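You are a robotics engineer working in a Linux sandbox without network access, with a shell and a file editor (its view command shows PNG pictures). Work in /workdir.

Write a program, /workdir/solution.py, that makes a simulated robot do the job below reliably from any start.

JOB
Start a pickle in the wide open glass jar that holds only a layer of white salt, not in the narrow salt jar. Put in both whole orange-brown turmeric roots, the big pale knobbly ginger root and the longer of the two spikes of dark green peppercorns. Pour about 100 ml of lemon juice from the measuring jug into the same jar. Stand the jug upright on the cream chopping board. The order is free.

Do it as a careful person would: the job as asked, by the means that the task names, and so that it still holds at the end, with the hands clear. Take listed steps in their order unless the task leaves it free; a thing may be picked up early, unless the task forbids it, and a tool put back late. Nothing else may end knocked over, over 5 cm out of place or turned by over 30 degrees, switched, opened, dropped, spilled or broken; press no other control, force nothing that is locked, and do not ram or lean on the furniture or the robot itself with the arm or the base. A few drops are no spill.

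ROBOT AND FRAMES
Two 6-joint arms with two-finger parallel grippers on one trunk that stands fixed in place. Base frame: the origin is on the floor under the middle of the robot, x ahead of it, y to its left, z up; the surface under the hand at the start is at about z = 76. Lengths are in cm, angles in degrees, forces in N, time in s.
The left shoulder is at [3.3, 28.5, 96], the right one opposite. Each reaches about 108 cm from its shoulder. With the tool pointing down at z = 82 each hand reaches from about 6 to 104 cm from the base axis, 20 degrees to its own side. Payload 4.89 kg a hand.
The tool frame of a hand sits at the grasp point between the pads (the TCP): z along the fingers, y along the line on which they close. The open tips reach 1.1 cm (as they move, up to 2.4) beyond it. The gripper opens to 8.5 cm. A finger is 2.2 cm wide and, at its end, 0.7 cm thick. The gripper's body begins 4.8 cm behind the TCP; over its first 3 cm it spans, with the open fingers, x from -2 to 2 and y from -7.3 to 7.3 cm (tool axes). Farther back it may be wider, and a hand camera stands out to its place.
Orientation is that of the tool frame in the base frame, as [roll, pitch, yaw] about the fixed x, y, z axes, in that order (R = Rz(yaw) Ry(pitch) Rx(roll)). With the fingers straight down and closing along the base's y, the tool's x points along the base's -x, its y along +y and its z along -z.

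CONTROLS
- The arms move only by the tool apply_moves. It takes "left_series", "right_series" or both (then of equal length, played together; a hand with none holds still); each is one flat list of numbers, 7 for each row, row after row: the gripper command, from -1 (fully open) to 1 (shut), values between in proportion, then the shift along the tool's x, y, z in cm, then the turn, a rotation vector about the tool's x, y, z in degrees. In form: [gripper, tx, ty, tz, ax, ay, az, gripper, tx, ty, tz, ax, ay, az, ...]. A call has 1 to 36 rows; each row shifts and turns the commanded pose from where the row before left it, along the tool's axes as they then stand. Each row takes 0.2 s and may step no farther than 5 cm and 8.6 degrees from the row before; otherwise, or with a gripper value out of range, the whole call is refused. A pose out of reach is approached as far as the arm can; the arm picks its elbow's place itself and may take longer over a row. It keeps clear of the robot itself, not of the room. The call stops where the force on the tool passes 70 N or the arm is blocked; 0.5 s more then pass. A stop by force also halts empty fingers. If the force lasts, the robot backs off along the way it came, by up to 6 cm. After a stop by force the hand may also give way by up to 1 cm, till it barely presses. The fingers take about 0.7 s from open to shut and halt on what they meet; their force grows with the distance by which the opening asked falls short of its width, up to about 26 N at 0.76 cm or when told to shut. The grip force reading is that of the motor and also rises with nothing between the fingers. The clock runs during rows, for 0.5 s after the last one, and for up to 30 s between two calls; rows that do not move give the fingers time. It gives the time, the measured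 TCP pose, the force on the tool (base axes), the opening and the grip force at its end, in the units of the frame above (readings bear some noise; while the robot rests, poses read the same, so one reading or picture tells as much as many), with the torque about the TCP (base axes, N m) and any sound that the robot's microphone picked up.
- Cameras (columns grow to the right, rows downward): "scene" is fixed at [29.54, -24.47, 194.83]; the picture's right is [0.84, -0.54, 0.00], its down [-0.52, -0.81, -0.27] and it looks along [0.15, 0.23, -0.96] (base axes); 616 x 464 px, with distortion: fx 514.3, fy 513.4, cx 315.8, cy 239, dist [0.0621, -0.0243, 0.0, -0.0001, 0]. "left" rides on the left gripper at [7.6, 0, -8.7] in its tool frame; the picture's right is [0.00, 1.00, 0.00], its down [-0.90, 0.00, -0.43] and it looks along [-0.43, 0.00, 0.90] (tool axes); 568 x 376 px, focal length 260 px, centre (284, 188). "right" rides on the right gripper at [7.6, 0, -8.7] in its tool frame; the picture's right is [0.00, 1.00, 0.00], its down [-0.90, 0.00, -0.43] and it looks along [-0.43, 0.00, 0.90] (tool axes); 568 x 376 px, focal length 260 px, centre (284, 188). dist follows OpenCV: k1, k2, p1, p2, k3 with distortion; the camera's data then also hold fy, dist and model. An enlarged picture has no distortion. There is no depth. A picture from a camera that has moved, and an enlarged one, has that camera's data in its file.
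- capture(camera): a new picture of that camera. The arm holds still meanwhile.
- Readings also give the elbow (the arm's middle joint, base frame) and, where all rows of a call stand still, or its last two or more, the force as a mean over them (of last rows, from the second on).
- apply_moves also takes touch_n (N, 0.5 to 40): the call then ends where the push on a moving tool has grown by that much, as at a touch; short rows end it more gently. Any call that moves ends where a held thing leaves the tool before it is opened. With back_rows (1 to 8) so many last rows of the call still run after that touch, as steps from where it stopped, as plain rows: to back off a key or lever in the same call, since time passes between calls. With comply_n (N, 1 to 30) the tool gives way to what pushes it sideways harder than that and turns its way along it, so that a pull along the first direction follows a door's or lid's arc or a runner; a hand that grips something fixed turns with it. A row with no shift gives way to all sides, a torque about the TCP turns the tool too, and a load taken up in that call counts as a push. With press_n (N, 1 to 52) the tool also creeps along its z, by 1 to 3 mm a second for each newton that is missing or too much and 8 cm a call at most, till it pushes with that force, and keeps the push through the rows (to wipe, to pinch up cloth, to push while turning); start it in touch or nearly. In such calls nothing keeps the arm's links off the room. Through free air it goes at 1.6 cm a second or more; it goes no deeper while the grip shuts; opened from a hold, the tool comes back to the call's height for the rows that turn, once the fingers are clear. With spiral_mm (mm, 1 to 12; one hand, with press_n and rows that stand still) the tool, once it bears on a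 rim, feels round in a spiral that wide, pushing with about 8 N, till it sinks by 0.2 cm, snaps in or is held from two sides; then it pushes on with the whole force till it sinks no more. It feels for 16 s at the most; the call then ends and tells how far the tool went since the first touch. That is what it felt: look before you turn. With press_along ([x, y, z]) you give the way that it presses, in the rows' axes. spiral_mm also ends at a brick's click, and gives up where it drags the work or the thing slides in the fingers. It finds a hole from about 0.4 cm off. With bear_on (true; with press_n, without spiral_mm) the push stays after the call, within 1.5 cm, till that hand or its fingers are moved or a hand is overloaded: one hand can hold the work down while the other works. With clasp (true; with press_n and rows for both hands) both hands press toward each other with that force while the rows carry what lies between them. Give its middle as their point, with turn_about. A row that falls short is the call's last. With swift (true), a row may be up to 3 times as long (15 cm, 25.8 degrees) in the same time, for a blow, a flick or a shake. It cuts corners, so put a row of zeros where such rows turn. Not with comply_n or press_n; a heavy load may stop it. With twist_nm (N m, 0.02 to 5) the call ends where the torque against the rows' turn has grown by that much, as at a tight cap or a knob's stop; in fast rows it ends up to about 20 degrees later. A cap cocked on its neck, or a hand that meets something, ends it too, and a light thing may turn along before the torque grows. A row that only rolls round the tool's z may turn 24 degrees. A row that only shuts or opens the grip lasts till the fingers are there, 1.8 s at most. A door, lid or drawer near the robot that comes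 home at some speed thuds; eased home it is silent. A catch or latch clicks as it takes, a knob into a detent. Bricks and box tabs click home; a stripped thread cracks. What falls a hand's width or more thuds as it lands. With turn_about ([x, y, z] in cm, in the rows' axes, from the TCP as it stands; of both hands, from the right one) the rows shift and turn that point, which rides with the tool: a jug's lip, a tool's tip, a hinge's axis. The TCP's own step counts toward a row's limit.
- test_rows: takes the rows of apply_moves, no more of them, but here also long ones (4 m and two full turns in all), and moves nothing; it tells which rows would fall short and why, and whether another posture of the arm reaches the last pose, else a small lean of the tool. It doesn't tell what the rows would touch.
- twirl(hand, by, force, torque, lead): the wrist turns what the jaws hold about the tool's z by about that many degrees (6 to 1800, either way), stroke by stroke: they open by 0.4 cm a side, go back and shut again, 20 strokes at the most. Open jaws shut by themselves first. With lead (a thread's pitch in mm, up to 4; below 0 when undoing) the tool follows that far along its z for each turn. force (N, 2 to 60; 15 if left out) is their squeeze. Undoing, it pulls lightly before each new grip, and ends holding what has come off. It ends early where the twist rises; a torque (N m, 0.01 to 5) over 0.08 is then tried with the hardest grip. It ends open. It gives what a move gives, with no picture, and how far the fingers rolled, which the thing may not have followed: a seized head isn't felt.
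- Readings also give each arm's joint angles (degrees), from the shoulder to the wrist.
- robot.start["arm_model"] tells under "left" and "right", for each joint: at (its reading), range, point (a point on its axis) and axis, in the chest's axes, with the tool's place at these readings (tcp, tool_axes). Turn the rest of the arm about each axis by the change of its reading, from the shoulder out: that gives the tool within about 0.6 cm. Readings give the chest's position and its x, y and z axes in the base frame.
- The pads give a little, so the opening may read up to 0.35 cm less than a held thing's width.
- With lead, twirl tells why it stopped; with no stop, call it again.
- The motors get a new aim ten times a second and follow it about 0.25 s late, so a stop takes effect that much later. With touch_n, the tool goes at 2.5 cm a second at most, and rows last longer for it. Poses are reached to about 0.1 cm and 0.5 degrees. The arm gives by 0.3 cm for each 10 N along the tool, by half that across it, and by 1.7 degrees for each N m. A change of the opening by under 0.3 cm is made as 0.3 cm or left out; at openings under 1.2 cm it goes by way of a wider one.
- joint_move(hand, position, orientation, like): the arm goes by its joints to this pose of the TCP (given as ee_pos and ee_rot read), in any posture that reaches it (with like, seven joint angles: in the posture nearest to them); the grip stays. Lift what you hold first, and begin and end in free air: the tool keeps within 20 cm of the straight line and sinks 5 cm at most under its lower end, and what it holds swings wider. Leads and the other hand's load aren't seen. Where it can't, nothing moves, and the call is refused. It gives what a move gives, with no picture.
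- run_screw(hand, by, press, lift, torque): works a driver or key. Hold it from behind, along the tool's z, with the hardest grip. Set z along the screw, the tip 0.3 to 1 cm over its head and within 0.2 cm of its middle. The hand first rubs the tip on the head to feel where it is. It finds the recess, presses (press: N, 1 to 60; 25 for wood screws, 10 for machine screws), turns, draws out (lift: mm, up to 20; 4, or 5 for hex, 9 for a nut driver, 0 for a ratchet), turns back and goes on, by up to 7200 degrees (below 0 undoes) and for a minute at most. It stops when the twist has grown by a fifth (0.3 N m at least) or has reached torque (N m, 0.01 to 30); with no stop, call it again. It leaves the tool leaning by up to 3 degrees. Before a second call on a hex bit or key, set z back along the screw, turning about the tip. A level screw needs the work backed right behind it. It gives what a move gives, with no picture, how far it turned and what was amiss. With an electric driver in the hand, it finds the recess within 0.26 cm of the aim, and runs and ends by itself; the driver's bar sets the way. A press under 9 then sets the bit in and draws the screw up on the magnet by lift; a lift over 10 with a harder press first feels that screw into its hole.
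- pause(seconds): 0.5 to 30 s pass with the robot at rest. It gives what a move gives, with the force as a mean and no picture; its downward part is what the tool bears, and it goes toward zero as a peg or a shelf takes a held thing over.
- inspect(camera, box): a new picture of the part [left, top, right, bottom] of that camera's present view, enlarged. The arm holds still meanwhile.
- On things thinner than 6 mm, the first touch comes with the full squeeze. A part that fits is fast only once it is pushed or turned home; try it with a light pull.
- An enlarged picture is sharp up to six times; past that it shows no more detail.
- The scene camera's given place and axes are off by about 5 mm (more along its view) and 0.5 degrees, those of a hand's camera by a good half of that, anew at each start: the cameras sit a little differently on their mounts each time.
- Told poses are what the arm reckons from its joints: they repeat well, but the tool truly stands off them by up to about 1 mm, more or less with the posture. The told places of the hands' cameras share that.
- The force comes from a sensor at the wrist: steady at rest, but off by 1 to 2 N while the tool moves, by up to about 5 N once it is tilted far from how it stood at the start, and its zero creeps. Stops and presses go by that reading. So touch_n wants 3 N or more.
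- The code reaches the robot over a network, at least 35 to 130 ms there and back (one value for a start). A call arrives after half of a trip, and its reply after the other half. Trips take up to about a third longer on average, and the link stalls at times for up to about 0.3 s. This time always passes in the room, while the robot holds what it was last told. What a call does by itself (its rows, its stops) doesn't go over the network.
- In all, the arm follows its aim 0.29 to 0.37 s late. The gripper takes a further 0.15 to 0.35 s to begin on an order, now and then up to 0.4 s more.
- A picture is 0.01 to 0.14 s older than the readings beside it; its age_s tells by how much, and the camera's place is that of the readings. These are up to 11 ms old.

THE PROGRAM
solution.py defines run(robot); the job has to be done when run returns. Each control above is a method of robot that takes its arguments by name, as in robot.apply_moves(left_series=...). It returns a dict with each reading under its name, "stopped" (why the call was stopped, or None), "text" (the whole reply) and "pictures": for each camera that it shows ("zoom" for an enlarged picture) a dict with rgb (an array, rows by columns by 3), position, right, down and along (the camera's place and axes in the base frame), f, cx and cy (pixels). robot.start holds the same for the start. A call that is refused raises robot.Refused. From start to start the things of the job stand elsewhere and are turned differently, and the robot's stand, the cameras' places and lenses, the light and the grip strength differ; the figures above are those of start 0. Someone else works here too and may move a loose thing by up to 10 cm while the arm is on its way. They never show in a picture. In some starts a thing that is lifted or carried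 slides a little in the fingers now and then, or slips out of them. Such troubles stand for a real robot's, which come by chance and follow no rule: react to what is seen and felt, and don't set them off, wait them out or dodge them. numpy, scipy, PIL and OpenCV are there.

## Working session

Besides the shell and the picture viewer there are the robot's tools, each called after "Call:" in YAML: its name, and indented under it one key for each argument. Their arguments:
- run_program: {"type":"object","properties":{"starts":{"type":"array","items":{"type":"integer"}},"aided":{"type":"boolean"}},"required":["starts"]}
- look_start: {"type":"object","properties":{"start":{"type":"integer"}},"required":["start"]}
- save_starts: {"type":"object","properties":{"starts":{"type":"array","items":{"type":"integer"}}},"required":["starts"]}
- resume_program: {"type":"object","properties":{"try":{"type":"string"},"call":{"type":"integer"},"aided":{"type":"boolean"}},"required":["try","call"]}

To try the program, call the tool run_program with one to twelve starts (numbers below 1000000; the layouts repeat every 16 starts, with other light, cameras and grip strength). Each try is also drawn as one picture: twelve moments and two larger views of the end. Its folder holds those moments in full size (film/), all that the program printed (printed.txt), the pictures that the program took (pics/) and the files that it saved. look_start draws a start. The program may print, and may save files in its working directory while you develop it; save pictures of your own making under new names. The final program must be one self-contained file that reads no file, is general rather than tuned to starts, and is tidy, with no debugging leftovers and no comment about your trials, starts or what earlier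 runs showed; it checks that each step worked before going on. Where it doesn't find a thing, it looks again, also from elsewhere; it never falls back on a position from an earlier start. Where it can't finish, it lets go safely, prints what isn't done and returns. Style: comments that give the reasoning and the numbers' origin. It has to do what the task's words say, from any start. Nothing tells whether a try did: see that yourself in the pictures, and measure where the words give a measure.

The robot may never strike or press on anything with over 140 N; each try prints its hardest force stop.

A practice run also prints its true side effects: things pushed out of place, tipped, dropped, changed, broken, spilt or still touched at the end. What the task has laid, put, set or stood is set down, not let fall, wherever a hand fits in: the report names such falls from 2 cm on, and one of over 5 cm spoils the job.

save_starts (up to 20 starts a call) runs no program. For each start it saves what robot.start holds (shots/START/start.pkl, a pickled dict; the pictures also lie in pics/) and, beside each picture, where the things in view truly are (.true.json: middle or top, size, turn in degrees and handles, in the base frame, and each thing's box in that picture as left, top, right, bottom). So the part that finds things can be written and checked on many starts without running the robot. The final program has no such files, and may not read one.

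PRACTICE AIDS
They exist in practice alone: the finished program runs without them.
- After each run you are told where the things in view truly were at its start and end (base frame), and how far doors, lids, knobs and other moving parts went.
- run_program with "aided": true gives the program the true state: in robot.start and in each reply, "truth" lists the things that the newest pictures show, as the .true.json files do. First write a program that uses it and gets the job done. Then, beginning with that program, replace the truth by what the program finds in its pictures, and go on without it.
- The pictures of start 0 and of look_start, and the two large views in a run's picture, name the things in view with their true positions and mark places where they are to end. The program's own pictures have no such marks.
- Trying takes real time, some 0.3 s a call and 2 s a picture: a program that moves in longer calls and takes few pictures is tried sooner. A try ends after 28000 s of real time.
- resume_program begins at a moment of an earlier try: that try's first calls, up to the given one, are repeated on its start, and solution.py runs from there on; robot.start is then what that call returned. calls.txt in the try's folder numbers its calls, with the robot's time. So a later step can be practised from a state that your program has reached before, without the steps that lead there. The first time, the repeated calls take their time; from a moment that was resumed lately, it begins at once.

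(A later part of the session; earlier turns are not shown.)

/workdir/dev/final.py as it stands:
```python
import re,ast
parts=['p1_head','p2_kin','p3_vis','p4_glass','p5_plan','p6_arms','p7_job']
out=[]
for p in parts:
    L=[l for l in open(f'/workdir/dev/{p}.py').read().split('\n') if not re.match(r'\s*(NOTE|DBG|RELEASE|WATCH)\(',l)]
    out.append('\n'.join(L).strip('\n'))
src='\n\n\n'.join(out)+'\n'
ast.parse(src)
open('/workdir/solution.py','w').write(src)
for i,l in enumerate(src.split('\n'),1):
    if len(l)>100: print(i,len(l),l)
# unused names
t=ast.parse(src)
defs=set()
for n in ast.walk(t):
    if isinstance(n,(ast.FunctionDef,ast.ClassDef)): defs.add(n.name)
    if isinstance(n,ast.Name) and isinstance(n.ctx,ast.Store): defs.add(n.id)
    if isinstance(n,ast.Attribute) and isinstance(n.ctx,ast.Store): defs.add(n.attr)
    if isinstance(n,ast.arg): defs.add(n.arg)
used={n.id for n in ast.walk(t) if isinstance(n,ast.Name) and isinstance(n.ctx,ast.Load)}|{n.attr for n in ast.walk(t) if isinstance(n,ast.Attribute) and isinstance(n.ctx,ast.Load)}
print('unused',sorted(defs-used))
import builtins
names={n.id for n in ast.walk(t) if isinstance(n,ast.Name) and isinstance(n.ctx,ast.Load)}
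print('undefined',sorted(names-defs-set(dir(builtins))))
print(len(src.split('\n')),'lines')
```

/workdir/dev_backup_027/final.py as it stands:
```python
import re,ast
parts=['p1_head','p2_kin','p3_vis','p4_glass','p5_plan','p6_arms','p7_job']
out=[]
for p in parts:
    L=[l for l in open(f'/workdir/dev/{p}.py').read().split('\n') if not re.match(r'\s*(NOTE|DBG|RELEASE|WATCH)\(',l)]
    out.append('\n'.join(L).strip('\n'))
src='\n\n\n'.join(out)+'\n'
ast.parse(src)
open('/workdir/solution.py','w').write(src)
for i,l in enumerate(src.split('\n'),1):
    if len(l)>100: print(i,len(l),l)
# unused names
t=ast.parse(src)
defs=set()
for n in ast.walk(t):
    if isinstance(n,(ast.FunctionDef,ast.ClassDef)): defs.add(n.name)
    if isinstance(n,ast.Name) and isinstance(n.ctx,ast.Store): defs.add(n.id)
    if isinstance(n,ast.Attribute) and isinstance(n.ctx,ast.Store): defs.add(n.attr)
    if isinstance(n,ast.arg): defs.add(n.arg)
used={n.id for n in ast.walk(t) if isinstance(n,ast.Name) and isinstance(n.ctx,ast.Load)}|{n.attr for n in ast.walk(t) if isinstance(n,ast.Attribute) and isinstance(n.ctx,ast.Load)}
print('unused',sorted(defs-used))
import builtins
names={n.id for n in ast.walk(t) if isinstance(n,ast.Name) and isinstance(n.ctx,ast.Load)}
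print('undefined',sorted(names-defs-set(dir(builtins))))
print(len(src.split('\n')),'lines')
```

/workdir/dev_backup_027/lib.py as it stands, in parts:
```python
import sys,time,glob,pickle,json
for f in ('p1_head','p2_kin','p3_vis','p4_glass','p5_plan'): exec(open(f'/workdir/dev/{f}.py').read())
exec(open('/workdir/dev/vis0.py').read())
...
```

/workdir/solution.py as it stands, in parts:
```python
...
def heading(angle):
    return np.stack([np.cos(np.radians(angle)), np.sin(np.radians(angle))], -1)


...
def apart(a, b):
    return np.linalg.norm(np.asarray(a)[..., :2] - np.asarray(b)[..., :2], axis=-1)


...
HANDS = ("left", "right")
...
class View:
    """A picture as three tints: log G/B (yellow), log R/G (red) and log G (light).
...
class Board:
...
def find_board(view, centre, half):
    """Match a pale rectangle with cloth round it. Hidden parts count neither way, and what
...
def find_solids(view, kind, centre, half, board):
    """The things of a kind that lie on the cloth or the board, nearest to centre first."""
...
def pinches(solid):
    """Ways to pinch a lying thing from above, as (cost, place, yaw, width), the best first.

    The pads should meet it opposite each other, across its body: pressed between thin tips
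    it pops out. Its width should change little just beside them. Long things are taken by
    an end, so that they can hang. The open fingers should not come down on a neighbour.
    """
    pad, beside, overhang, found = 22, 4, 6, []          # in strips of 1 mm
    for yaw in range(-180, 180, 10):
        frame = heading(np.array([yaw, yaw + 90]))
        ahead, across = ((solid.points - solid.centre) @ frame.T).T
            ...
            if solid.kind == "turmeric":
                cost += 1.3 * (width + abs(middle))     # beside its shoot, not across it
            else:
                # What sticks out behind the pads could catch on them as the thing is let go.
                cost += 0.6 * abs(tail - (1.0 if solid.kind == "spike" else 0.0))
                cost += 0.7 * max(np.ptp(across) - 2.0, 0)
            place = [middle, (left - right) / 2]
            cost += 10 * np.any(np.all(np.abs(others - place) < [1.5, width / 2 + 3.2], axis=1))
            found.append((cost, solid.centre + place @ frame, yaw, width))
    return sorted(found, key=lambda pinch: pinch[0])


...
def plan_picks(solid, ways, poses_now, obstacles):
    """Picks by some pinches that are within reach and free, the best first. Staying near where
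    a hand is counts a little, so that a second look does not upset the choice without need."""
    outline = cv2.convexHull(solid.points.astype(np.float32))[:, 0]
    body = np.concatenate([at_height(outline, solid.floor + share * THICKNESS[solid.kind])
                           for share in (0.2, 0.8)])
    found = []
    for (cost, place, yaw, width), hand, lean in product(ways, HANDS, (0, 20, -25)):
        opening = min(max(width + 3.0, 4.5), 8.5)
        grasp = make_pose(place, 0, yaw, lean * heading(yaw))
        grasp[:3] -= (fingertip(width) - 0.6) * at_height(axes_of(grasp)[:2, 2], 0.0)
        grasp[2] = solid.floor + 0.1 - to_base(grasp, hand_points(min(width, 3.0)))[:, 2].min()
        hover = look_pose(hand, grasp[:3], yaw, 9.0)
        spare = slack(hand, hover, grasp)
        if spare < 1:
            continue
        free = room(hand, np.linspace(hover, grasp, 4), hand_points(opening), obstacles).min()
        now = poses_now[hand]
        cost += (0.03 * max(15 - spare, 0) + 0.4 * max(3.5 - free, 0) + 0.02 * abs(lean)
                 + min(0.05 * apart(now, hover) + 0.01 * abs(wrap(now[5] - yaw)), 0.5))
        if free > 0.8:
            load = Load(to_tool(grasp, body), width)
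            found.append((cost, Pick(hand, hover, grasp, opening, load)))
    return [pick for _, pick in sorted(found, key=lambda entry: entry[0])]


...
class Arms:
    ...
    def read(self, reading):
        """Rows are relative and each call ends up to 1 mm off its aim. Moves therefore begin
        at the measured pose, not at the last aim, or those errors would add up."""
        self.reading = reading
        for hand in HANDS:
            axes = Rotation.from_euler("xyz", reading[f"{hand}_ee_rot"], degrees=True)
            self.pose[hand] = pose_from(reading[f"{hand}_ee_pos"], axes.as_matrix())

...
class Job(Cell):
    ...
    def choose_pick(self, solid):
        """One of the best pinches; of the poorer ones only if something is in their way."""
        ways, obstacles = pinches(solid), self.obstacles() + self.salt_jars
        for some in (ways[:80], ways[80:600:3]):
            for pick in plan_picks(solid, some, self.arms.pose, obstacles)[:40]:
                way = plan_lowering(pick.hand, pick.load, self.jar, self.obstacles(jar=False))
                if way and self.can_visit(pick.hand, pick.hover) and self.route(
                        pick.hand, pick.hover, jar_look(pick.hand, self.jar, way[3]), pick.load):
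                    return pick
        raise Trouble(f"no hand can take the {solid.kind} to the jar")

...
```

```bash
cd /workdir && cp dev/final_032.py solution.py; for d in runs/034_start*; do echo $d; grep -E "RES|Error|Trace" $d/log.txt | sed 's/array//; s/  */ /g' | cut -c1-150; done
```

```text
runs/034_start81
RES True 0.6 ok 1.48 lean 20 ([3.6, 5.2, 1.7], ([-1.76, -0.67, 2.65]), 22)
RES True 1.4 ok 1.48 lean 20 ([3.6, 5.2, 1.7], ([-1.88, -0.75, 2.61]), 21)
RES True 2.0 ok 1.48 lean 20 ([3.6, 5.2, 1.7], ([-1.42, -0.73, 2.47]), 21)
RES True 2.6 ok 1.48 lean 20 ([3.6, 5.2, 1.7], ([-1.36, -0.63, 2.58]), 20)
RES False 0.6 ok 1.48 lean 25 ([3.6, 5.2, 1.7], ([-1.87, -0.65, 1.13]), 25)
RES False 0.0 ok 1.48 lean 25 ([3.6, 5.2, 1.7], ([-1.74, -0.68, 1.19]), 25)
RES True 0.6 ok 1.48 lean 20 ([3.6, 5.2, 1.7], ([-1.89, -0.65, 2.72]), 21)
RES True 1.4 ok 1.52 lean 20 ([3.6, 5.2, 1.7], ([-1.65, -0.71, 2.63]), 20)
RES True 2.0 ok 1.52 lean 20 ([3.6, 5.2, 1.7], ([-1.43, -0.7 , 2.44]), 21)
RES True 2.6 ok 1.48 lean 20 ([3.6, 5.2, 1.7], ([-1.31, -0.67, 2.56]), 21)
RES False 0.6 ok 1.48 lean 25 ([3.6, 5.2, 1.7], ([-1.91, -0.68, 1.08]), 24)
RES False 0.0 ok 1.48 lean 25 ([3.6, 5.2, 1.7], ([-1.77, -0.71, 1.19]), 25)
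RES True 0.6 ok 1.48 lean 20 ([3.4, 4.6, 1.6], ([-1.63, 0.07, 2.62]), 26)
RES True 1.4 ok 1.6 lean 20 ([3.4, 4.6, 1.6], ([-1.33, 0.1 , 2.54]), 26)
RES True 2.0 the turmeric did not come up with the hand 0.0 lean 20 ([3.4, 4.6, 1.6], ([-1.17, 0.09, 3.93]), 7)
RES True 2.6 the turmeric did not come up with the hand 0.0 lean 20 ([3.4, 4.6, 1.6], ([-1.2 , 0.14, 3.9 ]), 7)
RES False 0.6 ok 1.52 lean 25 ([3.4, 4.6, 1.6], ([-1.55, 0.12, 1.32]), 20)
RES False 0.0 ok 1.6 lean 25 ([3.4, 4.6, 1.6], ([-1.42, 0.09, 1.51]), 20)
RES True 0.6 ok 1.48 lean 20 ([3.4, 4.6, 1.6], ([-1.53, 0.07, 2.6 ]), 24)
RES True 1.4 the turmeric did not come up with the hand 0.0 lean 20 ([3.4, 4.6, 1.6], ([-1.42, 0.42, 3.96]), 7)
RES True 2.0 the turmeric did not come up with the hand 0.0 lean 20 ([3.4, 4.6, 1.6], ([-1.16, 0.32, 3.93]), 7)
RES True 2.6 the turmeric did not come up with the hand 0.0 lean 20 ([3.4, 4.6, 1.6], ([-1.13, 0.58, 3.86]), 7)
RES False 0.6 ok 1.56 lean 25 ([3.4, 4.6, 1.6], ([-1.53, 0.05, 1.44]), 20)
RES False 0.0 ok 1.56 lean 25 ([3.4, 4.6, 1.6], ([-1.53, 0.11, 1.47]), 20)
runs/034_start86
RES True 0.6 ok 1.44 lean 20 ([3.4, 4.6, 1.6], ([-1.68, 0.06, 2.69]), 23)
RES True 1.4 ok 1.56 lean 20 ([3.4, 4.6, 1.6], ([-1.5 , 0.1 , 2.56]), 25)
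RES True 2.0 the turmeric did not come up with the hand 0.0 lean 20 ([3.4, 4.6, 1.6], ([-1.08, 0.39, 3.94]), 7)
RES True 2.6 the turmeric did not come up with the hand 0.0 lean 20 ([3.4, 4.6, 1.6], ([-2.11, 1.98, 10.86]), 7)
RES False 0.6 ok 1.48 lean 25 ([3.4, 4.6, 1.6], ([-1.72, 0.02, 1.34]), 21)
RES False 0.0 ok 1.56 lean 25 ([3.4, 4.6, 1.6], ([-1.53, 0.12, 1.45]), 20)
RES True 0.6 ok 1.48 lean 20 ([3.4, 4.6, 1.6], ([-1.52, 0.07, 2.64]), 25)
RES True 1.4 the turmeric did not come up with the hand 0.0 lean 20 ([3.4, 4.6, 1.6], ([-1.26, -0.24, 3.77]), 7)
RES True 2.0 ok 1.68 lean 20 ([3.4, 4.6, 1.6], ([-1.14, 0.14, 2.45]), 26)
RES True 2.6 ok 1.68 lean 20 ([3.4, 4.6, 1.6], ([-1.09, 0.1 , 2.38]), 26)
RES False 0.6 ok 1.44 lean 25 ([3.4, 4.6, 1.6], ([-1.83, 0.12, 1.4 ]), 20)
RES False 0.0 ok 1.52 lean 25 ([3.4, 4.6, 1.6], ([-1.65, 0.05, 1.42]), 21)
RES True 0.6 ok 1.52 lean 20 ([3.6, 5.2, 1.7], ([-1.76, -0.67, 2.66]), 20)
RES True 1.4 ok 1.52 lean 20 ([3.6, 5.2, 1.7], ([-1.52, -0.74, 2.61]), 21)
RES True 2.0 ok 1.52 lean 20 ([3.6, 5.2, 1.7], ([-1.33, -0.67, 2.53]), 20)
RES True 2.6 ok 1.52 lean 20 ([3.6, 5.2, 1.7], ([-0.85, -0.63, 2.65]), 22)
RES False 0.6 ok 1.52 lean 25 ([3.6, 5.2, 1.7], ([-1.7 , -0.68, 1.35]), 25)
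RES False 0.0 ok 1.48 lean 25 ([3.6, 5.2, 1.7], ([-1.42, -0.69, 1.36]), 25)
RES True 0.6 ok 1.48 lean 20 ([3.6, 5.2, 1.7], ([-1.83, -0.64, 2.66]), 20)
RES True 1.4 ok 1.52 lean 20 ([3.6, 5.2, 1.7], ([-1.51, -0.71, 2.55]), 21)
RES True 2.0 ok 1.48 lean 20 ([3.6, 5.2, 1.7], ([-1.1 , -0.66, 2.68]), 23)
RES True 2.6 ok 1.52 lean 20 ([3.6, 5.2, 1.7], ([-0.94, -0.66, 2.59]), 21)
RES False 0.6 ok 1.48 lean 25 ([3.6, 5.2, 1.7], ([-1.67, -0.72, 1.26]), 24)
RES False 0.0 ok 1.52 lean 25 ([3.6, 5.2, 1.7], ([-1.46, -0.71, 1.4 ]), 24)
runs/034_start90
RES True 0.6 ok 1.48 lean 20 ([3.6, 5.2, 1.7], ([-1.63, -0.61, 2.62]), 20)
RES True 1.4 ok 1.48 lean 20 ([3.6, 5.2, 1.7], ([-1.55, -0.62, 2.57]), 21)
RES True 2.0 ok 1.51 lean 20 ([3.6, 5.2, 1.7], ([-1.28, -0.55, 2.47]), 21)
RES True 2.6 ok 1.48 lean 20 ([3.6, 5.2, 1.7], ([-1.03, -0.58, 2.53]), 20)
RES False 0.6 ok 1.45 lean 25 ([3.6, 5.2, 1.7], ([-1.65, -0.61, 1.18]), 26)
RES False 0.0 ok 1.51 lean 25 ([3.6, 5.2, 1.7], ([-1.54, -0.69, 1.34]), 24)
RES True 0.6 ok 1.48 lean 20 ([3.6, 5.2, 1.7], ([-1.43, -0.63, 2.54]), 19)
RES True 1.4 ok 1.48 lean 20 ([3.6, 5.2, 1.7], ([-1.42, -0.62, 2.56]), 21)
RES True 2.0 ok 1.48 lean 20 ([3.6, 5.2, 1.7], ([-1.26, -0.6 , 2.51]), 20)
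RES True 2.6 ok 1.48 lean 20 ([3.6, 5.2, 1.7], ([-1.13, -0.57, 2.58]), 21)
RES False 0.6 ok 1.48 lean 25 ([3.6, 5.2, 1.7], ([-1.82, -0.69, 1.15]), 25)
RES False 0.0 ok 1.48 lean 25 ([3.6, 5.2, 1.7], ([-1.36, -0.72, 1.29]), 25)
RES True 0.6 the turmeric did not come up with the hand 0.0 lean 20 ([3.4, 4.6, 1.6], ([-1.47, 0.21, 3.86]), 7)
RES True 1.4 ok 1.59 lean 20 ([3.4, 4.6, 1.6], ([-1.21, 0.1 , 2.54]), 25)
RES True 2.0 ok 1.57 lean 20 ([3.4, 4.6, 1.6], ([-1.06, 0.1 , 2.53]), 26)
RES True 2.6 the turmeric did not come up with the hand 0.0 lean 20 ([3.4, 4.6, 1.6], ([-0.96, 0.28, 3.86]), 7)
RES False 0.6 ok 2.2 lean 25 ([3.4, 4.6, 1.6], ([-0.71, 0.13, 1.82]), 20)
RES False 0.0 ok 1.51 lean 25 ([3.4, 4.6, 1.6], ([-1.65, 0.04, 1.27]), 19)
RES True 0.6 ok 2.75 lean 20 ([3.4, 4.6, 1.6], ([ 0.05, -0.23, 1.91]), 18)
RES True 1.4 ok 2.64 lean 20 ([3.4, 4.6, 1.6], ([ 0.23, -0.11, 2.01]), 17)
RES True 2.0 ok 2.41 lean 20 ([3.4, 4.6, 1.6], ([ 0.36, -0.12, 1.78]), 13)
RES True 2.6 ok 2.2 lean 25 ([3.4, 4.6, 1.6], ([-0.72, 0.09, 1.83]), 22)
RES False 0.6 ok 1.51 lean 25 ([3.4, 4.6, 1.6], ([-1.63, 0.08, 1.4 ]), 20)
RES False 0.0 ok 1.59 lean 25 ([3.4, 4.6, 1.6], ([-1.44, 0.08, 1.5 ]), 21)
runs/034_start92
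RES True 0.6 the turmeric did not come up with the hand 0.0 lean 20 ([3.4, 4.6, 1.6], ([-1.75, 0.35, 3.66]), 7)
RES True 1.4 the turmeric did not come up with the hand 0.0 lean 20 ([3.4, 4.6, 1.6], ([-1.43, -0.05, 3.62]), 7)
RES True 2.0 the turmeric did not come up with the hand 0.0 lean 20 ([3.4, 4.6, 1.6], ([-1.09, 0.13, 3.49]), 2)
RES True 2.6 the turmeric did not come up with the hand 0.0 lean 20 ([3.4, 4.6, 1.6], ([-0.9 , 0.12, 3.39]), 3)
RES False 0.6 ok 1.45 lean 25 ([3.4, 4.6, 1.6], ([-1.88, 0.04, 1.25]), 20)
RES False 0.0 ok 1.57 lean 25 ([3.4, 4.6, 1.6], ([-1.57, 0.06, 1.34]), 21)
RES True 0.6 ok 1.39 lean 20 ([3.4, 4.6, 1.6], ([-1.73, 0.07, 2.69]), 21)
RES True 1.4 ok 1.51 lean 20 ([3.4, 4.6, 1.6], ([-1.51, 0.01, 2.58]), 24)
RES True 2.0 the turmeric did not come up with the hand 0.0 lean 20 ([3.4, 4.6, 1.6], ([-1.13, 0.24, 3.59]), 7)
RES True 2.6 the turmeric did not come up with the hand 0.0 lean 20 ([3.4, 4.6, 1.6], ([-1.45, 0.58, 4. ]), 7)
RES False 0.6 ok 1.39 lean 25 ([3.4, 4.6, 1.6], ([-1.9 , 0.03, 1.3 ]), 21)
RES False 0.0 ok 1.57 lean 25 ([3.4, 4.6, 1.6], ([-1.61, 0.06, 1.43]), 20)
RES True 0.6 ok 1.48 lean 25 ([3.6, 5.2, 1.7], ([-1.2 , -0.79, 2.71]), 51)
RES True 1.4 ok 1.51 lean 25 ([3.6, 5.2, 1.7], ([1.21, 0.62, 2.67]), 26)
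RES True 2.0 ok 1.48 lean 25 ([3.6, 5.2, 1.7], ([0.92, 0.56, 2.63]), 28)
RES True 2.6 ok 1.51 lean 25 ([3.6, 5.2, 1.7], ([0.82, 0.53, 2.64]), 24)
RES False 0.6 ok 1.48 lean 25 ([3.6, 5.2, 1.7], ([-1.82, -0.71, 1.17]), 24)
RES False 0.0 ok 1.51 lean 25 ([3.6, 5.2, 1.7], ([-1.68, -0.73, 1.37]), 24)
RES True 0.6 the turmeric is not where it was after each look 8.53 lean 25 ([3.6, 5.2, 1.7], ([ 2.51, 0.47, 10.98]), 1)
RES True 1.4 ok 1.51 lean 25 ([3.6, 5.2, 1.7], ([1.25, 0.62, 2.69]), 25)
RES True 2.0 ok 1.51 lean 25 ([3.6, 5.2, 1.7], ([1. , 0.65, 2.61]), 26)
RES True 2.6 ok 1.51 lean 25 ([3.6, 5.2, 1.7], ([0.7 , 0.59, 2.61]), 27)
RES False 0.6 ok 1.48 lean 20 ([3.6, 5.2, 1.7], ([1.72, 0.65, 1.42]), 20)
RES False 0.0 ok 1.51 lean 20 ([3.6, 5.2, 1.7], ([1.52, 0.64, 1.49]), 20)
```

```bash
cd /workdir && python3 - <<'EOF'
def rep(f,a,b,n=1):
    p=f'dev/{f}.py'; s=open(p).read(); assert s.count(a)==n,(f,a,s.count(a)); open(p,'w').write(s.replace(a,b))
rep('p5_plan','''as (cost, place, yaw, width), the best first.
''','''as (cost, place, yaw, lean, width), best first.
''')
rep('p5_plan','''            found.append((cost, solid.centre + place @ frame, yaw, width))
''','''            for lean in (0, 20, -25):       # leaning, the hand reaches nearer or farther
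                # Then only the pads' rear corners are low enough; on a tapering end they slip off.
                on_end = max(-np.sign(lean) * middle, 0) if solid.kind == "turmeric" else 0
                found.append((cost + 0.02 * abs(lean) + 2 * on_end,
                              solid.centre + place @ frame, yaw, lean, width))
''')
rep('p5_plan','''    for (cost, place, yaw, width), hand, lean in product(ways, HANDS, (0, 20, -25)):
''','''    for (cost, place, yaw, lean, width), hand in product(ways, HANDS):
''')
rep('p5_plan','''0.4 * max(3.5 - free, 0) + 0.02 * abs(lean)
''','''0.4 * max(3.5 - free, 0)
''')
rep('p7_job','(ways[:80], ways[80:600:3])','(ways[:240], ways[240:1800:3])')
EOF
python3 dev/final.py; cat > dev/pickcmp.py <<'EOF'
import sys,glob,json,cv2,numpy as np,time,importlib.util
np.set_printoptions(precision=1,suppress=True,linewidth=200,legacy='1.25')
def load(p):
    sp=importlib.util.spec_from_file_location(p[-8:-3],p); m=importlib.util.module_from_spec(sp); sys.modules[p[-8:-3]]=m; sp.loader.exec_module(m); return m
OLD=load('/workdir/dev/final_032.py'); NEW=load('/workdir/solution.py')
def view(S,f):
    c=json.load(open(f[:-3]+'json'))
    c={k:(np.array(v,float) if isinstance(v,list) else v) for k,v in c.items()}; c['rgb']=cv2.imread(f)[...,::-1].copy()
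    return S.View(c)
for d in sys.argv[1:]:
    for f in sorted(glob.glob(d+'/pics/*_left.png')+glob.glob(d+'/pics/*_right.png')):
        c=json.load(open(f[:-3]+'json'))
        if not 95.5<c['position'][2]<97.5: continue
        pos=np.array(c['position']); al=np.array(c['along']); place=(pos+al*(76.8-pos[2])/al[2])[:2]
        out=[]
        for S,batches in ((OLD,(slice(80),slice(80,600,3))),(NEW,(slice(240),slice(240,1800,3)))):
            v=view(S,f); board=S.find_board(view(S,glob.glob(d+'/pics/004_scene.png')[0]),S.WORK_CENTRE,S.WORK_HALF) if not out else S.Board(board.centre,board.yaw)
            ss=[s for k in S.THICKNESS for s in S.find_solids(v,k,place,8,board)]
            ss=sorted(ss,key=lambda s:S.apart(s.centre,place))
            if not ss: break
            s=ss[0]; t=time.time(); ways=S.pinches(s)
            for i,b in enumerate(batches):
                ps=S.plan_picks(s,ways[b],S.PARKED,[])
                if ps: break
            p=ps[0]; h=S.heading(p.grasp[5])
            out.append(f"{s.kind[:4]} b{i} {p.hand[0]} yaw {p.grasp[5]:4.0f} lean {p.grasp[3:5]@h:3.0f} mid {(p.grasp[:2]-s.centre)@h:4.1f} w {p.load.width:.1f} {time.time()-t:.1f}s")
        if len(out)==2: print(f[9:16],f[-13:-4],' | '.join(out),'' if out[0][:-5]==out[1][:-5] else '  <<<',flush=True)
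EOF
python3 dev/pickcmp.py runs/033_start90 runs/033_start92 runs/032_start80 runs/032_start87 runs/033_start93 runs/032_start86
```

```text
unused ['_', 'run']
undefined ['Rotation', 'cv2', 'dataclass', 'least_squares', 'np', 'product', 'trouble']
1609 lines
start90 /038_left turm b0 l yaw   70 lean   0 mid -1.7 w 1.7 0.7s | turm b0 l yaw   70 lean   0 mid -1.7 w 1.7 0.7s 
start90 068_right turm b0 r yaw -100 lean  20 mid -2.6 w 1.4 0.6s | turm b0 r yaw  -90 lean  20 mid -0.5 w 3.1 0.5s   <<<
start90 093_right turm b0 r yaw  -90 lean  20 mid -2.5 w 1.3 0.5s | turm b0 r yaw  -60 lean -25 mid  0.8 w 3.2 0.5s   <<<
start90 119_right turm b0 r yaw  -90 lean  20 mid -2.6 w 1.4 0.5s | turm b0 r yaw   60 lean -25 mid -1.0 w 1.8 0.5s   <<<
start90 143_right spik b0 r yaw  130 lean   0 mid -2.5 w 1.1 0.5s | spik b0 r yaw  130 lean   0 mid -2.5 w 1.1 0.5s 
start90 168_right ging b0 r yaw   90 lean   0 mid -4.9 w 2.9 0.7s | ging b0 r yaw   90 lean   0 mid -4.9 w 2.9 0.8s 
start90 244_right turm b0 r yaw  -90 lean  20 mid -2.6 w 1.3 0.5s | turm b0 r yaw  -60 lean -25 mid  0.7 w 3.2 0.5s   <<<
start92 /038_left turm b0 l yaw  -80 lean   0 mid -1.9 w 1.5 0.6s | turm b0 l yaw  -80 lean   0 mid -1.9 w 1.5 0.7s 
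start92 /065_left turm b0 l yaw   20 lean   0 mid -1.7 w 1.5 0.7s | turm b0 l yaw   20 lean   0 mid -1.7 w 1.5 0.7s 
start92 094_right spik b0 r yaw  150 lean   0 mid -2.5 w 1.1 0.6s | spik b0 r yaw  150 lean   0 mid -2.5 w 1.1 0.7s 
start92 /122_left ging b0 l yaw   20 lean   0 mid -4.9 w 3.1 0.7s | ging b0 l yaw   20 lean   0 mid -4.9 w 3.1 0.8s 
start80 /039_left turm b0 l yaw  -30 lean   0 mid -2.0 w 1.3 0.7s | turm b0 l yaw  -30 lean   0 mid -2.0 w 1.3 0.7s 
start80 /066_left turm b0 l yaw   90 lean   0 mid -1.6 w 1.6 0.7s | turm b0 l yaw   90 lean   0 mid -1.6 w 1.6 0.7s 
start80 /094_left spik b0 l yaw   90 lean   0 mid -2.0 w 1.1 0.7s | spik b0 l yaw   90 lean   0 mid -2.0 w 1.1 0.7s 
start80 /120_left ging b0 l yaw  -80 lean   0 mid -4.8 w 3.1 0.7s | ging b0 l yaw  -80 lean   0 mid -4.8 w 3.1 0.8s Traceback (most recent call last):
  File "/workdir/dev/pickcmp.py", line 17, in <module>
    v=view(S,f); board=S.find_board(view(S,glob.glob(d+'/pics/004_scene.png')[0]),S.WORK_CENTRE,S.WORK_HALF) if not out else S.Board(board.centre,board.yaw)
                                           ~~~~~~~~~~~~~~~~~~~~~~~~~~~~~~~~~~^^^
IndexError: list index out of range
```

```bash
cd /workdir && cp solution.py /tmp/sol_before.py && python3 dev/final.py && cmp solution.py /tmp/sol_before.py && echo same && wc solution.py && diff dev/final_032.py solution.py; ls runs | tail -5
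```

```text
unused ['_', 'run']
undefined ['Rotation', 'cv2', 'dataclass', 'least_squares', 'np', 'product', 'trouble']
1609 lines
same
 1608  9496 75825 solution.py
695c695
<     """Ways to pinch a lying thing from above, as (cost, place, yaw, width), the best first.
---
>     """Ways to pinch a lying thing from above, as (cost, place, yaw, lean, width), best first.
730c730,734
<             found.append((cost, solid.centre + place @ frame, yaw, width))
---
>             for lean in (0, 20, -25):       # leaning, the hand reaches nearer or farther
>                 # Then only the pads' rear corners are low enough; on a tapering end they slip off.
>                 on_end = max(-np.sign(lean) * middle, 0) if solid.kind == "turmeric" else 0
>                 found.append((cost + 0.02 * abs(lean) + 2 * on_end,
>                               solid.centre + place @ frame, yaw, lean, width))
804c808
<     for (cost, place, yaw, width), hand, lean in product(ways, HANDS, (0, 20, -25)):
---
>     for (cost, place, yaw, lean, width), hand in product(ways, HANDS):
815c819
<         cost += (0.03 * max(15 - spare, 0) + 0.4 * max(3.5 - free, 0) + 0.02 * abs(lean)
---
>         cost += (0.03 * max(15 - spare, 0) + 0.4 * max(3.5 - free, 0)
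1292c1296
<         for some in (ways[:80], ways[80:600:3]):
---
>         for some in (ways[:240], ways[240:1800:3]):
033_start95
034_start81
034_start86
034_start90
034_start92
```

Call:
run_program:
  starts: [106,122,96,97,98,99,100,101]

```text
start 106: the program ran to its end; ended at 418 s after 201 calls; force stops 0; side effects: none; picture: runs/035_start106/film.png
truly, at the start (base frame, cm): turmeric root middle [39.5, -6.8, 76.8], turned 9.0 degrees; wide jar middle [55.9, 9.6, 83.6], turned -82.0 degrees; turmeric root middle [29.4, -29.6, 76.8], turned -170.0 degrees; ginger root middle [56.4, -32.7, 77.4], turned -91.0 degrees; green pepper spike middle [86.4, -22.0, 77.4], turned -20.0 degrees; measuring jug middle [61.2, -6.5, 81.8], turned 163.0 degrees; chopping board top [84.8, -22.8, 76.8], turned 88.0 degrees; orange lid middle [73.0, -54.0, 88.9], turned 90.0 degrees
truly, at the end (base frame, cm): turmeric root middle [57.5, 11.8, 77.9], turned 129.0 degrees; wide jar middle [55.9, 9.6, 83.6], turned -82.0 degrees; turmeric root middle [52.5, 9.7, 77.8], turned 135.0 degrees; ginger root middle [55.4, 9.9, 79.5], turned 107.0 degrees; measuring jug middle [84.6, -23.0, 82.6], turned 0.0 degrees; chopping board top [84.8, -22.8, 76.8], turned 88.0 degrees
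truly, parts that move: lighter button slides from 0 (shut) to 4 (open) mm: -0 at the start, -0 to -0 on the way, -0 at the end
Done; 107 ml of juice were poured.

start 122: the program ran to its end; ended at 376 s after 184 calls; force stops 0; side effects: none; picture: runs/035_start122/film.png
truly, at the start (base frame, cm): turmeric root middle [39.5, -6.8, 76.8], turned 9.0 degrees; wide jar middle [55.9, 9.6, 83.6], turned -82.0 degrees; turmeric root middle [29.4, -29.6, 76.8], turned -170.0 degrees; ginger root middle [56.4, -32.7, 77.4], turned -91.0 degrees; green pepper spike middle [86.4, -22.0, 77.4], turned -20.0 degrees; measuring jug middle [61.2, -6.5, 81.8], turned 163.0 degrees; chopping board top [84.8, -22.8, 76.8], turned 88.0 degrees
truly, at the end (base frame, cm): turmeric root middle [54.4, 11.0, 77.6], turned 77.0 degrees; wide jar middle [55.9, 9.6, 83.6], turned -82.0 degrees; ginger root middle [55.0, 10.1, 80.6], turned 132.0 degrees; green pepper spike middle [59.1, 9.7, 78.3], turned 97.0 degrees; measuring jug middle [84.7, -22.4, 82.6], turned 4.0 degrees; chopping board top [84.8, -22.8, 76.8], turned 88.0 degrees
truly, parts that move: lighter button slides from 0 (shut) to 4 (open) mm: -0 at the start, -0 to -0 on the way, -0 at the end
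Trouble: the turmeric did not come up with the hand.
Done; 98 ml of juice were poured.

start 96: the program ran to its end; ended at 489 s after 229 calls; force stops 0; side effects: none; picture: runs/035_start96/film.png
truly, at the start (base frame, cm): turmeric root middle [25.2, -8.9, 76.8], turned 32.0 degrees; wide jar middle [61.4, 14.3, 83.6], turned 82.0 degrees; turmeric root middle [59.3, -24.4, 76.8], turned -99.0 degrees; ginger root middle [50.5, -33.6, 77.4], turned 96.0 degrees; green pepper spike middle [76.7, -8.7, 77.4], turned -60.0 degrees; measuring jug middle [39.8, -5.8, 81.8], turned -101.0 degrees; chopping board top [79.8, -12.8, 76.8], turned 88.0 degrees; orange lid middle [68.0, -44.0, 88.9], turned 90.0 degrees; small pickle jar middle [68.0, -44.0, 82.9], turned 90.0 degrees; green pepper spike middle [64.5, -7.2, 76.5], turned 90.0 degrees
truly, at the end (base frame, cm): wide jar middle [61.4, 14.3, 83.6], turned 83.0 degrees; ginger root middle [61.2, 14.3, 79.3], turned -30.0 degrees; measuring jug middle [77.8, -11.7, 82.6], turned 116.0 degrees; chopping board top [79.8, -12.8, 76.8], turned 88.0 degrees
truly, parts that move: lighter button slides from 0 (shut) to 4 (open) mm: -0 at the start, -0 to -0 on the way, -0 at the end
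Trouble: the ginger is not where it was after each look.
Done; 108 ml of juice were poured.

start 97: the program ran to its end; ended at 468 s after 235 calls; force stops 0; side effects: none; picture: runs/035_start97/film.png
truly, at the start (base frame, cm): turmeric root middle [52.6, -17.7, 76.8], turned 98.0 degrees; wide jar middle [71.6, 7.2, 83.6], turned 53.0 degrees; turmeric root middle [68.4, -43.5, 76.8], turned -102.0 degrees; ginger root middle [62.2, -20.5, 77.4], turned -76.0 degrees; green pepper spike middle [93.6, -24.3, 77.4], turned -156.0 degrees; measuring jug middle [46.2, -3.1, 81.8], turned 163.0 degrees; chopping board top [89.8, -22.8, 76.8], turned 88.0 degrees
truly, at the end (base frame, cm): wide jar middle [71.6, 7.2, 83.6], turned 53.0 degrees; ginger root middle [70.5, 8.1, 79.5], turned -143.0 degrees; measuring jug middle [87.1, -23.0, 82.6], turned 139.0 degrees; chopping board top [89.8, -22.8, 76.8], turned 88.0 degrees
truly, parts that move: lighter button slides from 0 (shut) to 4 (open) mm: -0 at the start, -0 to -0 on the way, -0 at the end
Trouble: the turmeric does not show in the jar.
Done; 99 ml of juice were poured.

start 98: the program ran to its end; ended at 435 s after 206 calls; force stops 0; side effects: none; picture: runs/035_start98/film.png
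truly, at the start (base frame, cm): turmeric root middle [32.9, -14.4, 76.8], turned -26.0 degrees; wide jar middle [51.4, 7.7, 83.6], turned -140.0 degrees; turmeric root middle [52.9, -22.8, 76.8], turned 74.0 degrees; ginger root middle [53.6, -33.8, 77.4], turned 111.0 degrees; green pepper spike middle [85.3, -17.1, 77.4], turned -29.0 degrees; measuring jug middle [32.8, 0.2, 81.8], turned 0.0 degrees; chopping board top [79.8, -12.7, 76.8], turned 88.0 degrees; orange lid middle [68.0, -44.0, 88.9], turned 90.0 degrees; small pickle jar middle [68.0, -44.0, 82.9], turned 90.0 degrees
truly, at the end (base frame, cm): wide jar middle [51.4, 7.7, 83.6], turned -140.0 degrees; ginger root middle [51.1, 8.1, 80.5], turned 119.0 degrees; measuring jug middle [79.5, -12.9, 82.6], turned -1.0 degrees; chopping board top [79.8, -12.7, 76.8], turned 88.0 degrees
truly, parts that move: lighter button slides from 0 (shut) to 4 (open) mm: -0 at the start, -0 to -0 on the way, -0 at the end
Done; 101 ml of juice were poured.

start 99: the program ran to its end; ended at 663 s after 359 calls; force stops 0; side effects: none; picture: runs/035_start99/film.png
truly, at the start (base frame, cm): turmeric root middle [77.9, -6.7, 76.8], turned 139.0 degrees; wide jar middle [56.7, 16.3, 83.6], turned -74.0 degrees; turmeric root middle [48.9, -12.7, 76.8], turned 3.0 degrees; ginger root middle [83.9, -21.2, 77.4], turned -133.0 degrees; green pepper spike middle [91.1, 14.8, 77.4], turned 95.0 degrees; measuring jug middle [66.6, -0.8, 81.8], turned -166.0 degrees; chopping board top [93.8, 12.1, 76.8], turned 133.0 degrees
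truly, at the end (base frame, cm): wide jar middle [56.7, 16.3, 83.6], turned -74.0 degrees; ginger root middle [57.4, 18.0, 81.8], turned 65.0 degrees; measuring jug middle [91.1, 11.4, 82.6], turned 148.0 degrees; chopping board top [93.8, 12.1, 76.8], turned 133.0 degrees
truly, parts that move: lighter button slides from 0 (shut) to 4 (open) mm: -0 at the start, -0 to -0 on the way, -0 at the end
Trouble: the turmeric does not show in the jar.
Trouble: the turmeric is nowhere in sight.
Trouble: the turmeric is nowhere in sight.
Trouble: the turmeric is nowhere in sight.
Trouble: the turmeric is nowhere in sight.
Trouble: the turmeric is nowhere in sight.
Not done: the second turmeric root into the jar.

start 100: the program ran to its end; ended at 452 s after 204 calls; force stops 0; side effects: none; picture: runs/035_start100/film.png
truly, at the start (base frame, cm): turmeric root middle [62.5, -13.2, 76.8], turned -36.0 degrees; wide jar middle [71.9, 11.9, 83.6], turned -177.0 degrees; turmeric root middle [41.8, -37.9, 76.8], turned 24.0 degrees; ginger root middle [70.4, -23.0, 77.4], turned -10.0 degrees; green pepper spike middle [83.0, -17.9, 77.4], turned -176.0 degrees; measuring jug middle [54.0, -0.9, 81.8], turned -30.0 degrees; chopping board top [89.8, -17.8, 76.8], turned 88.0 degrees
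truly, at the end (base frame, cm): wide jar middle [71.9, 11.9, 83.6], turned -177.0 degrees; turmeric root middle [71.6, 10.3, 77.8], turned 139.0 degrees; ginger root middle [71.4, 13.6, 80.5], turned 178.0 degrees; measuring jug middle [87.0, -16.9, 82.6], turned 143.0 degrees; chopping board top [89.8, -17.8, 76.8], turned 88.0 degrees
truly, parts that move: lighter button slides from 0 (shut) to 4 (open) mm: -0 at the start, -0 to -0 on the way, -0 at the end
Done; 100 ml of juice were poured.

start 101: the program ran to its end; ended at 397 s after 186 calls; force stops 0; side effects: none; picture: runs/035_start101/film.png
truly, at the start (base frame, cm): turmeric root middle [45.2, -0.3, 76.8], turned -64.0 degrees; wide jar middle [67.2, 20.9, 83.6], turned -88.0 degrees; turmeric root middle [59.2, -19.8, 76.8], turned -47.0 degrees; ginger root middle [56.5, -2.6, 77.4], turned 44.0 degrees; green pepper spike middle [89.7, -10.4, 77.4], turned 122.0 degrees; measuring jug middle [42.7, 12.9, 81.8], turned -110.0 degrees; chopping board top [84.8, -7.8, 76.8], turned 88.0 degrees; orange lid middle [73.0, -39.0, 88.9], turned 90.0 degrees
truly, at the end (base frame, cm): turmeric root middle [70.5, 20.1, 77.8], turned 24.0 degrees; wide jar middle [67.2, 20.9, 83.6], turned -88.0 degrees; turmeric root middle [69.6, 22.9, 77.9], turned -114.0 degrees; ginger root middle [65.7, 18.8, 81.5], turned 174.0 degrees; green pepper spike middle [66.1, 22.4, 77.7], turned 112.0 degrees; measuring jug middle [81.0, -6.5, 82.6], turned 119.0 degrees; chopping board top [84.8, -7.8, 76.8], turned 88.0 degrees
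truly, parts that move: lighter button slides from 0 (shut) to 4 (open) mm: -0 at the start, -0 to -0 on the way, -0 at the end
Done; 95 ml of juice were poured.
```

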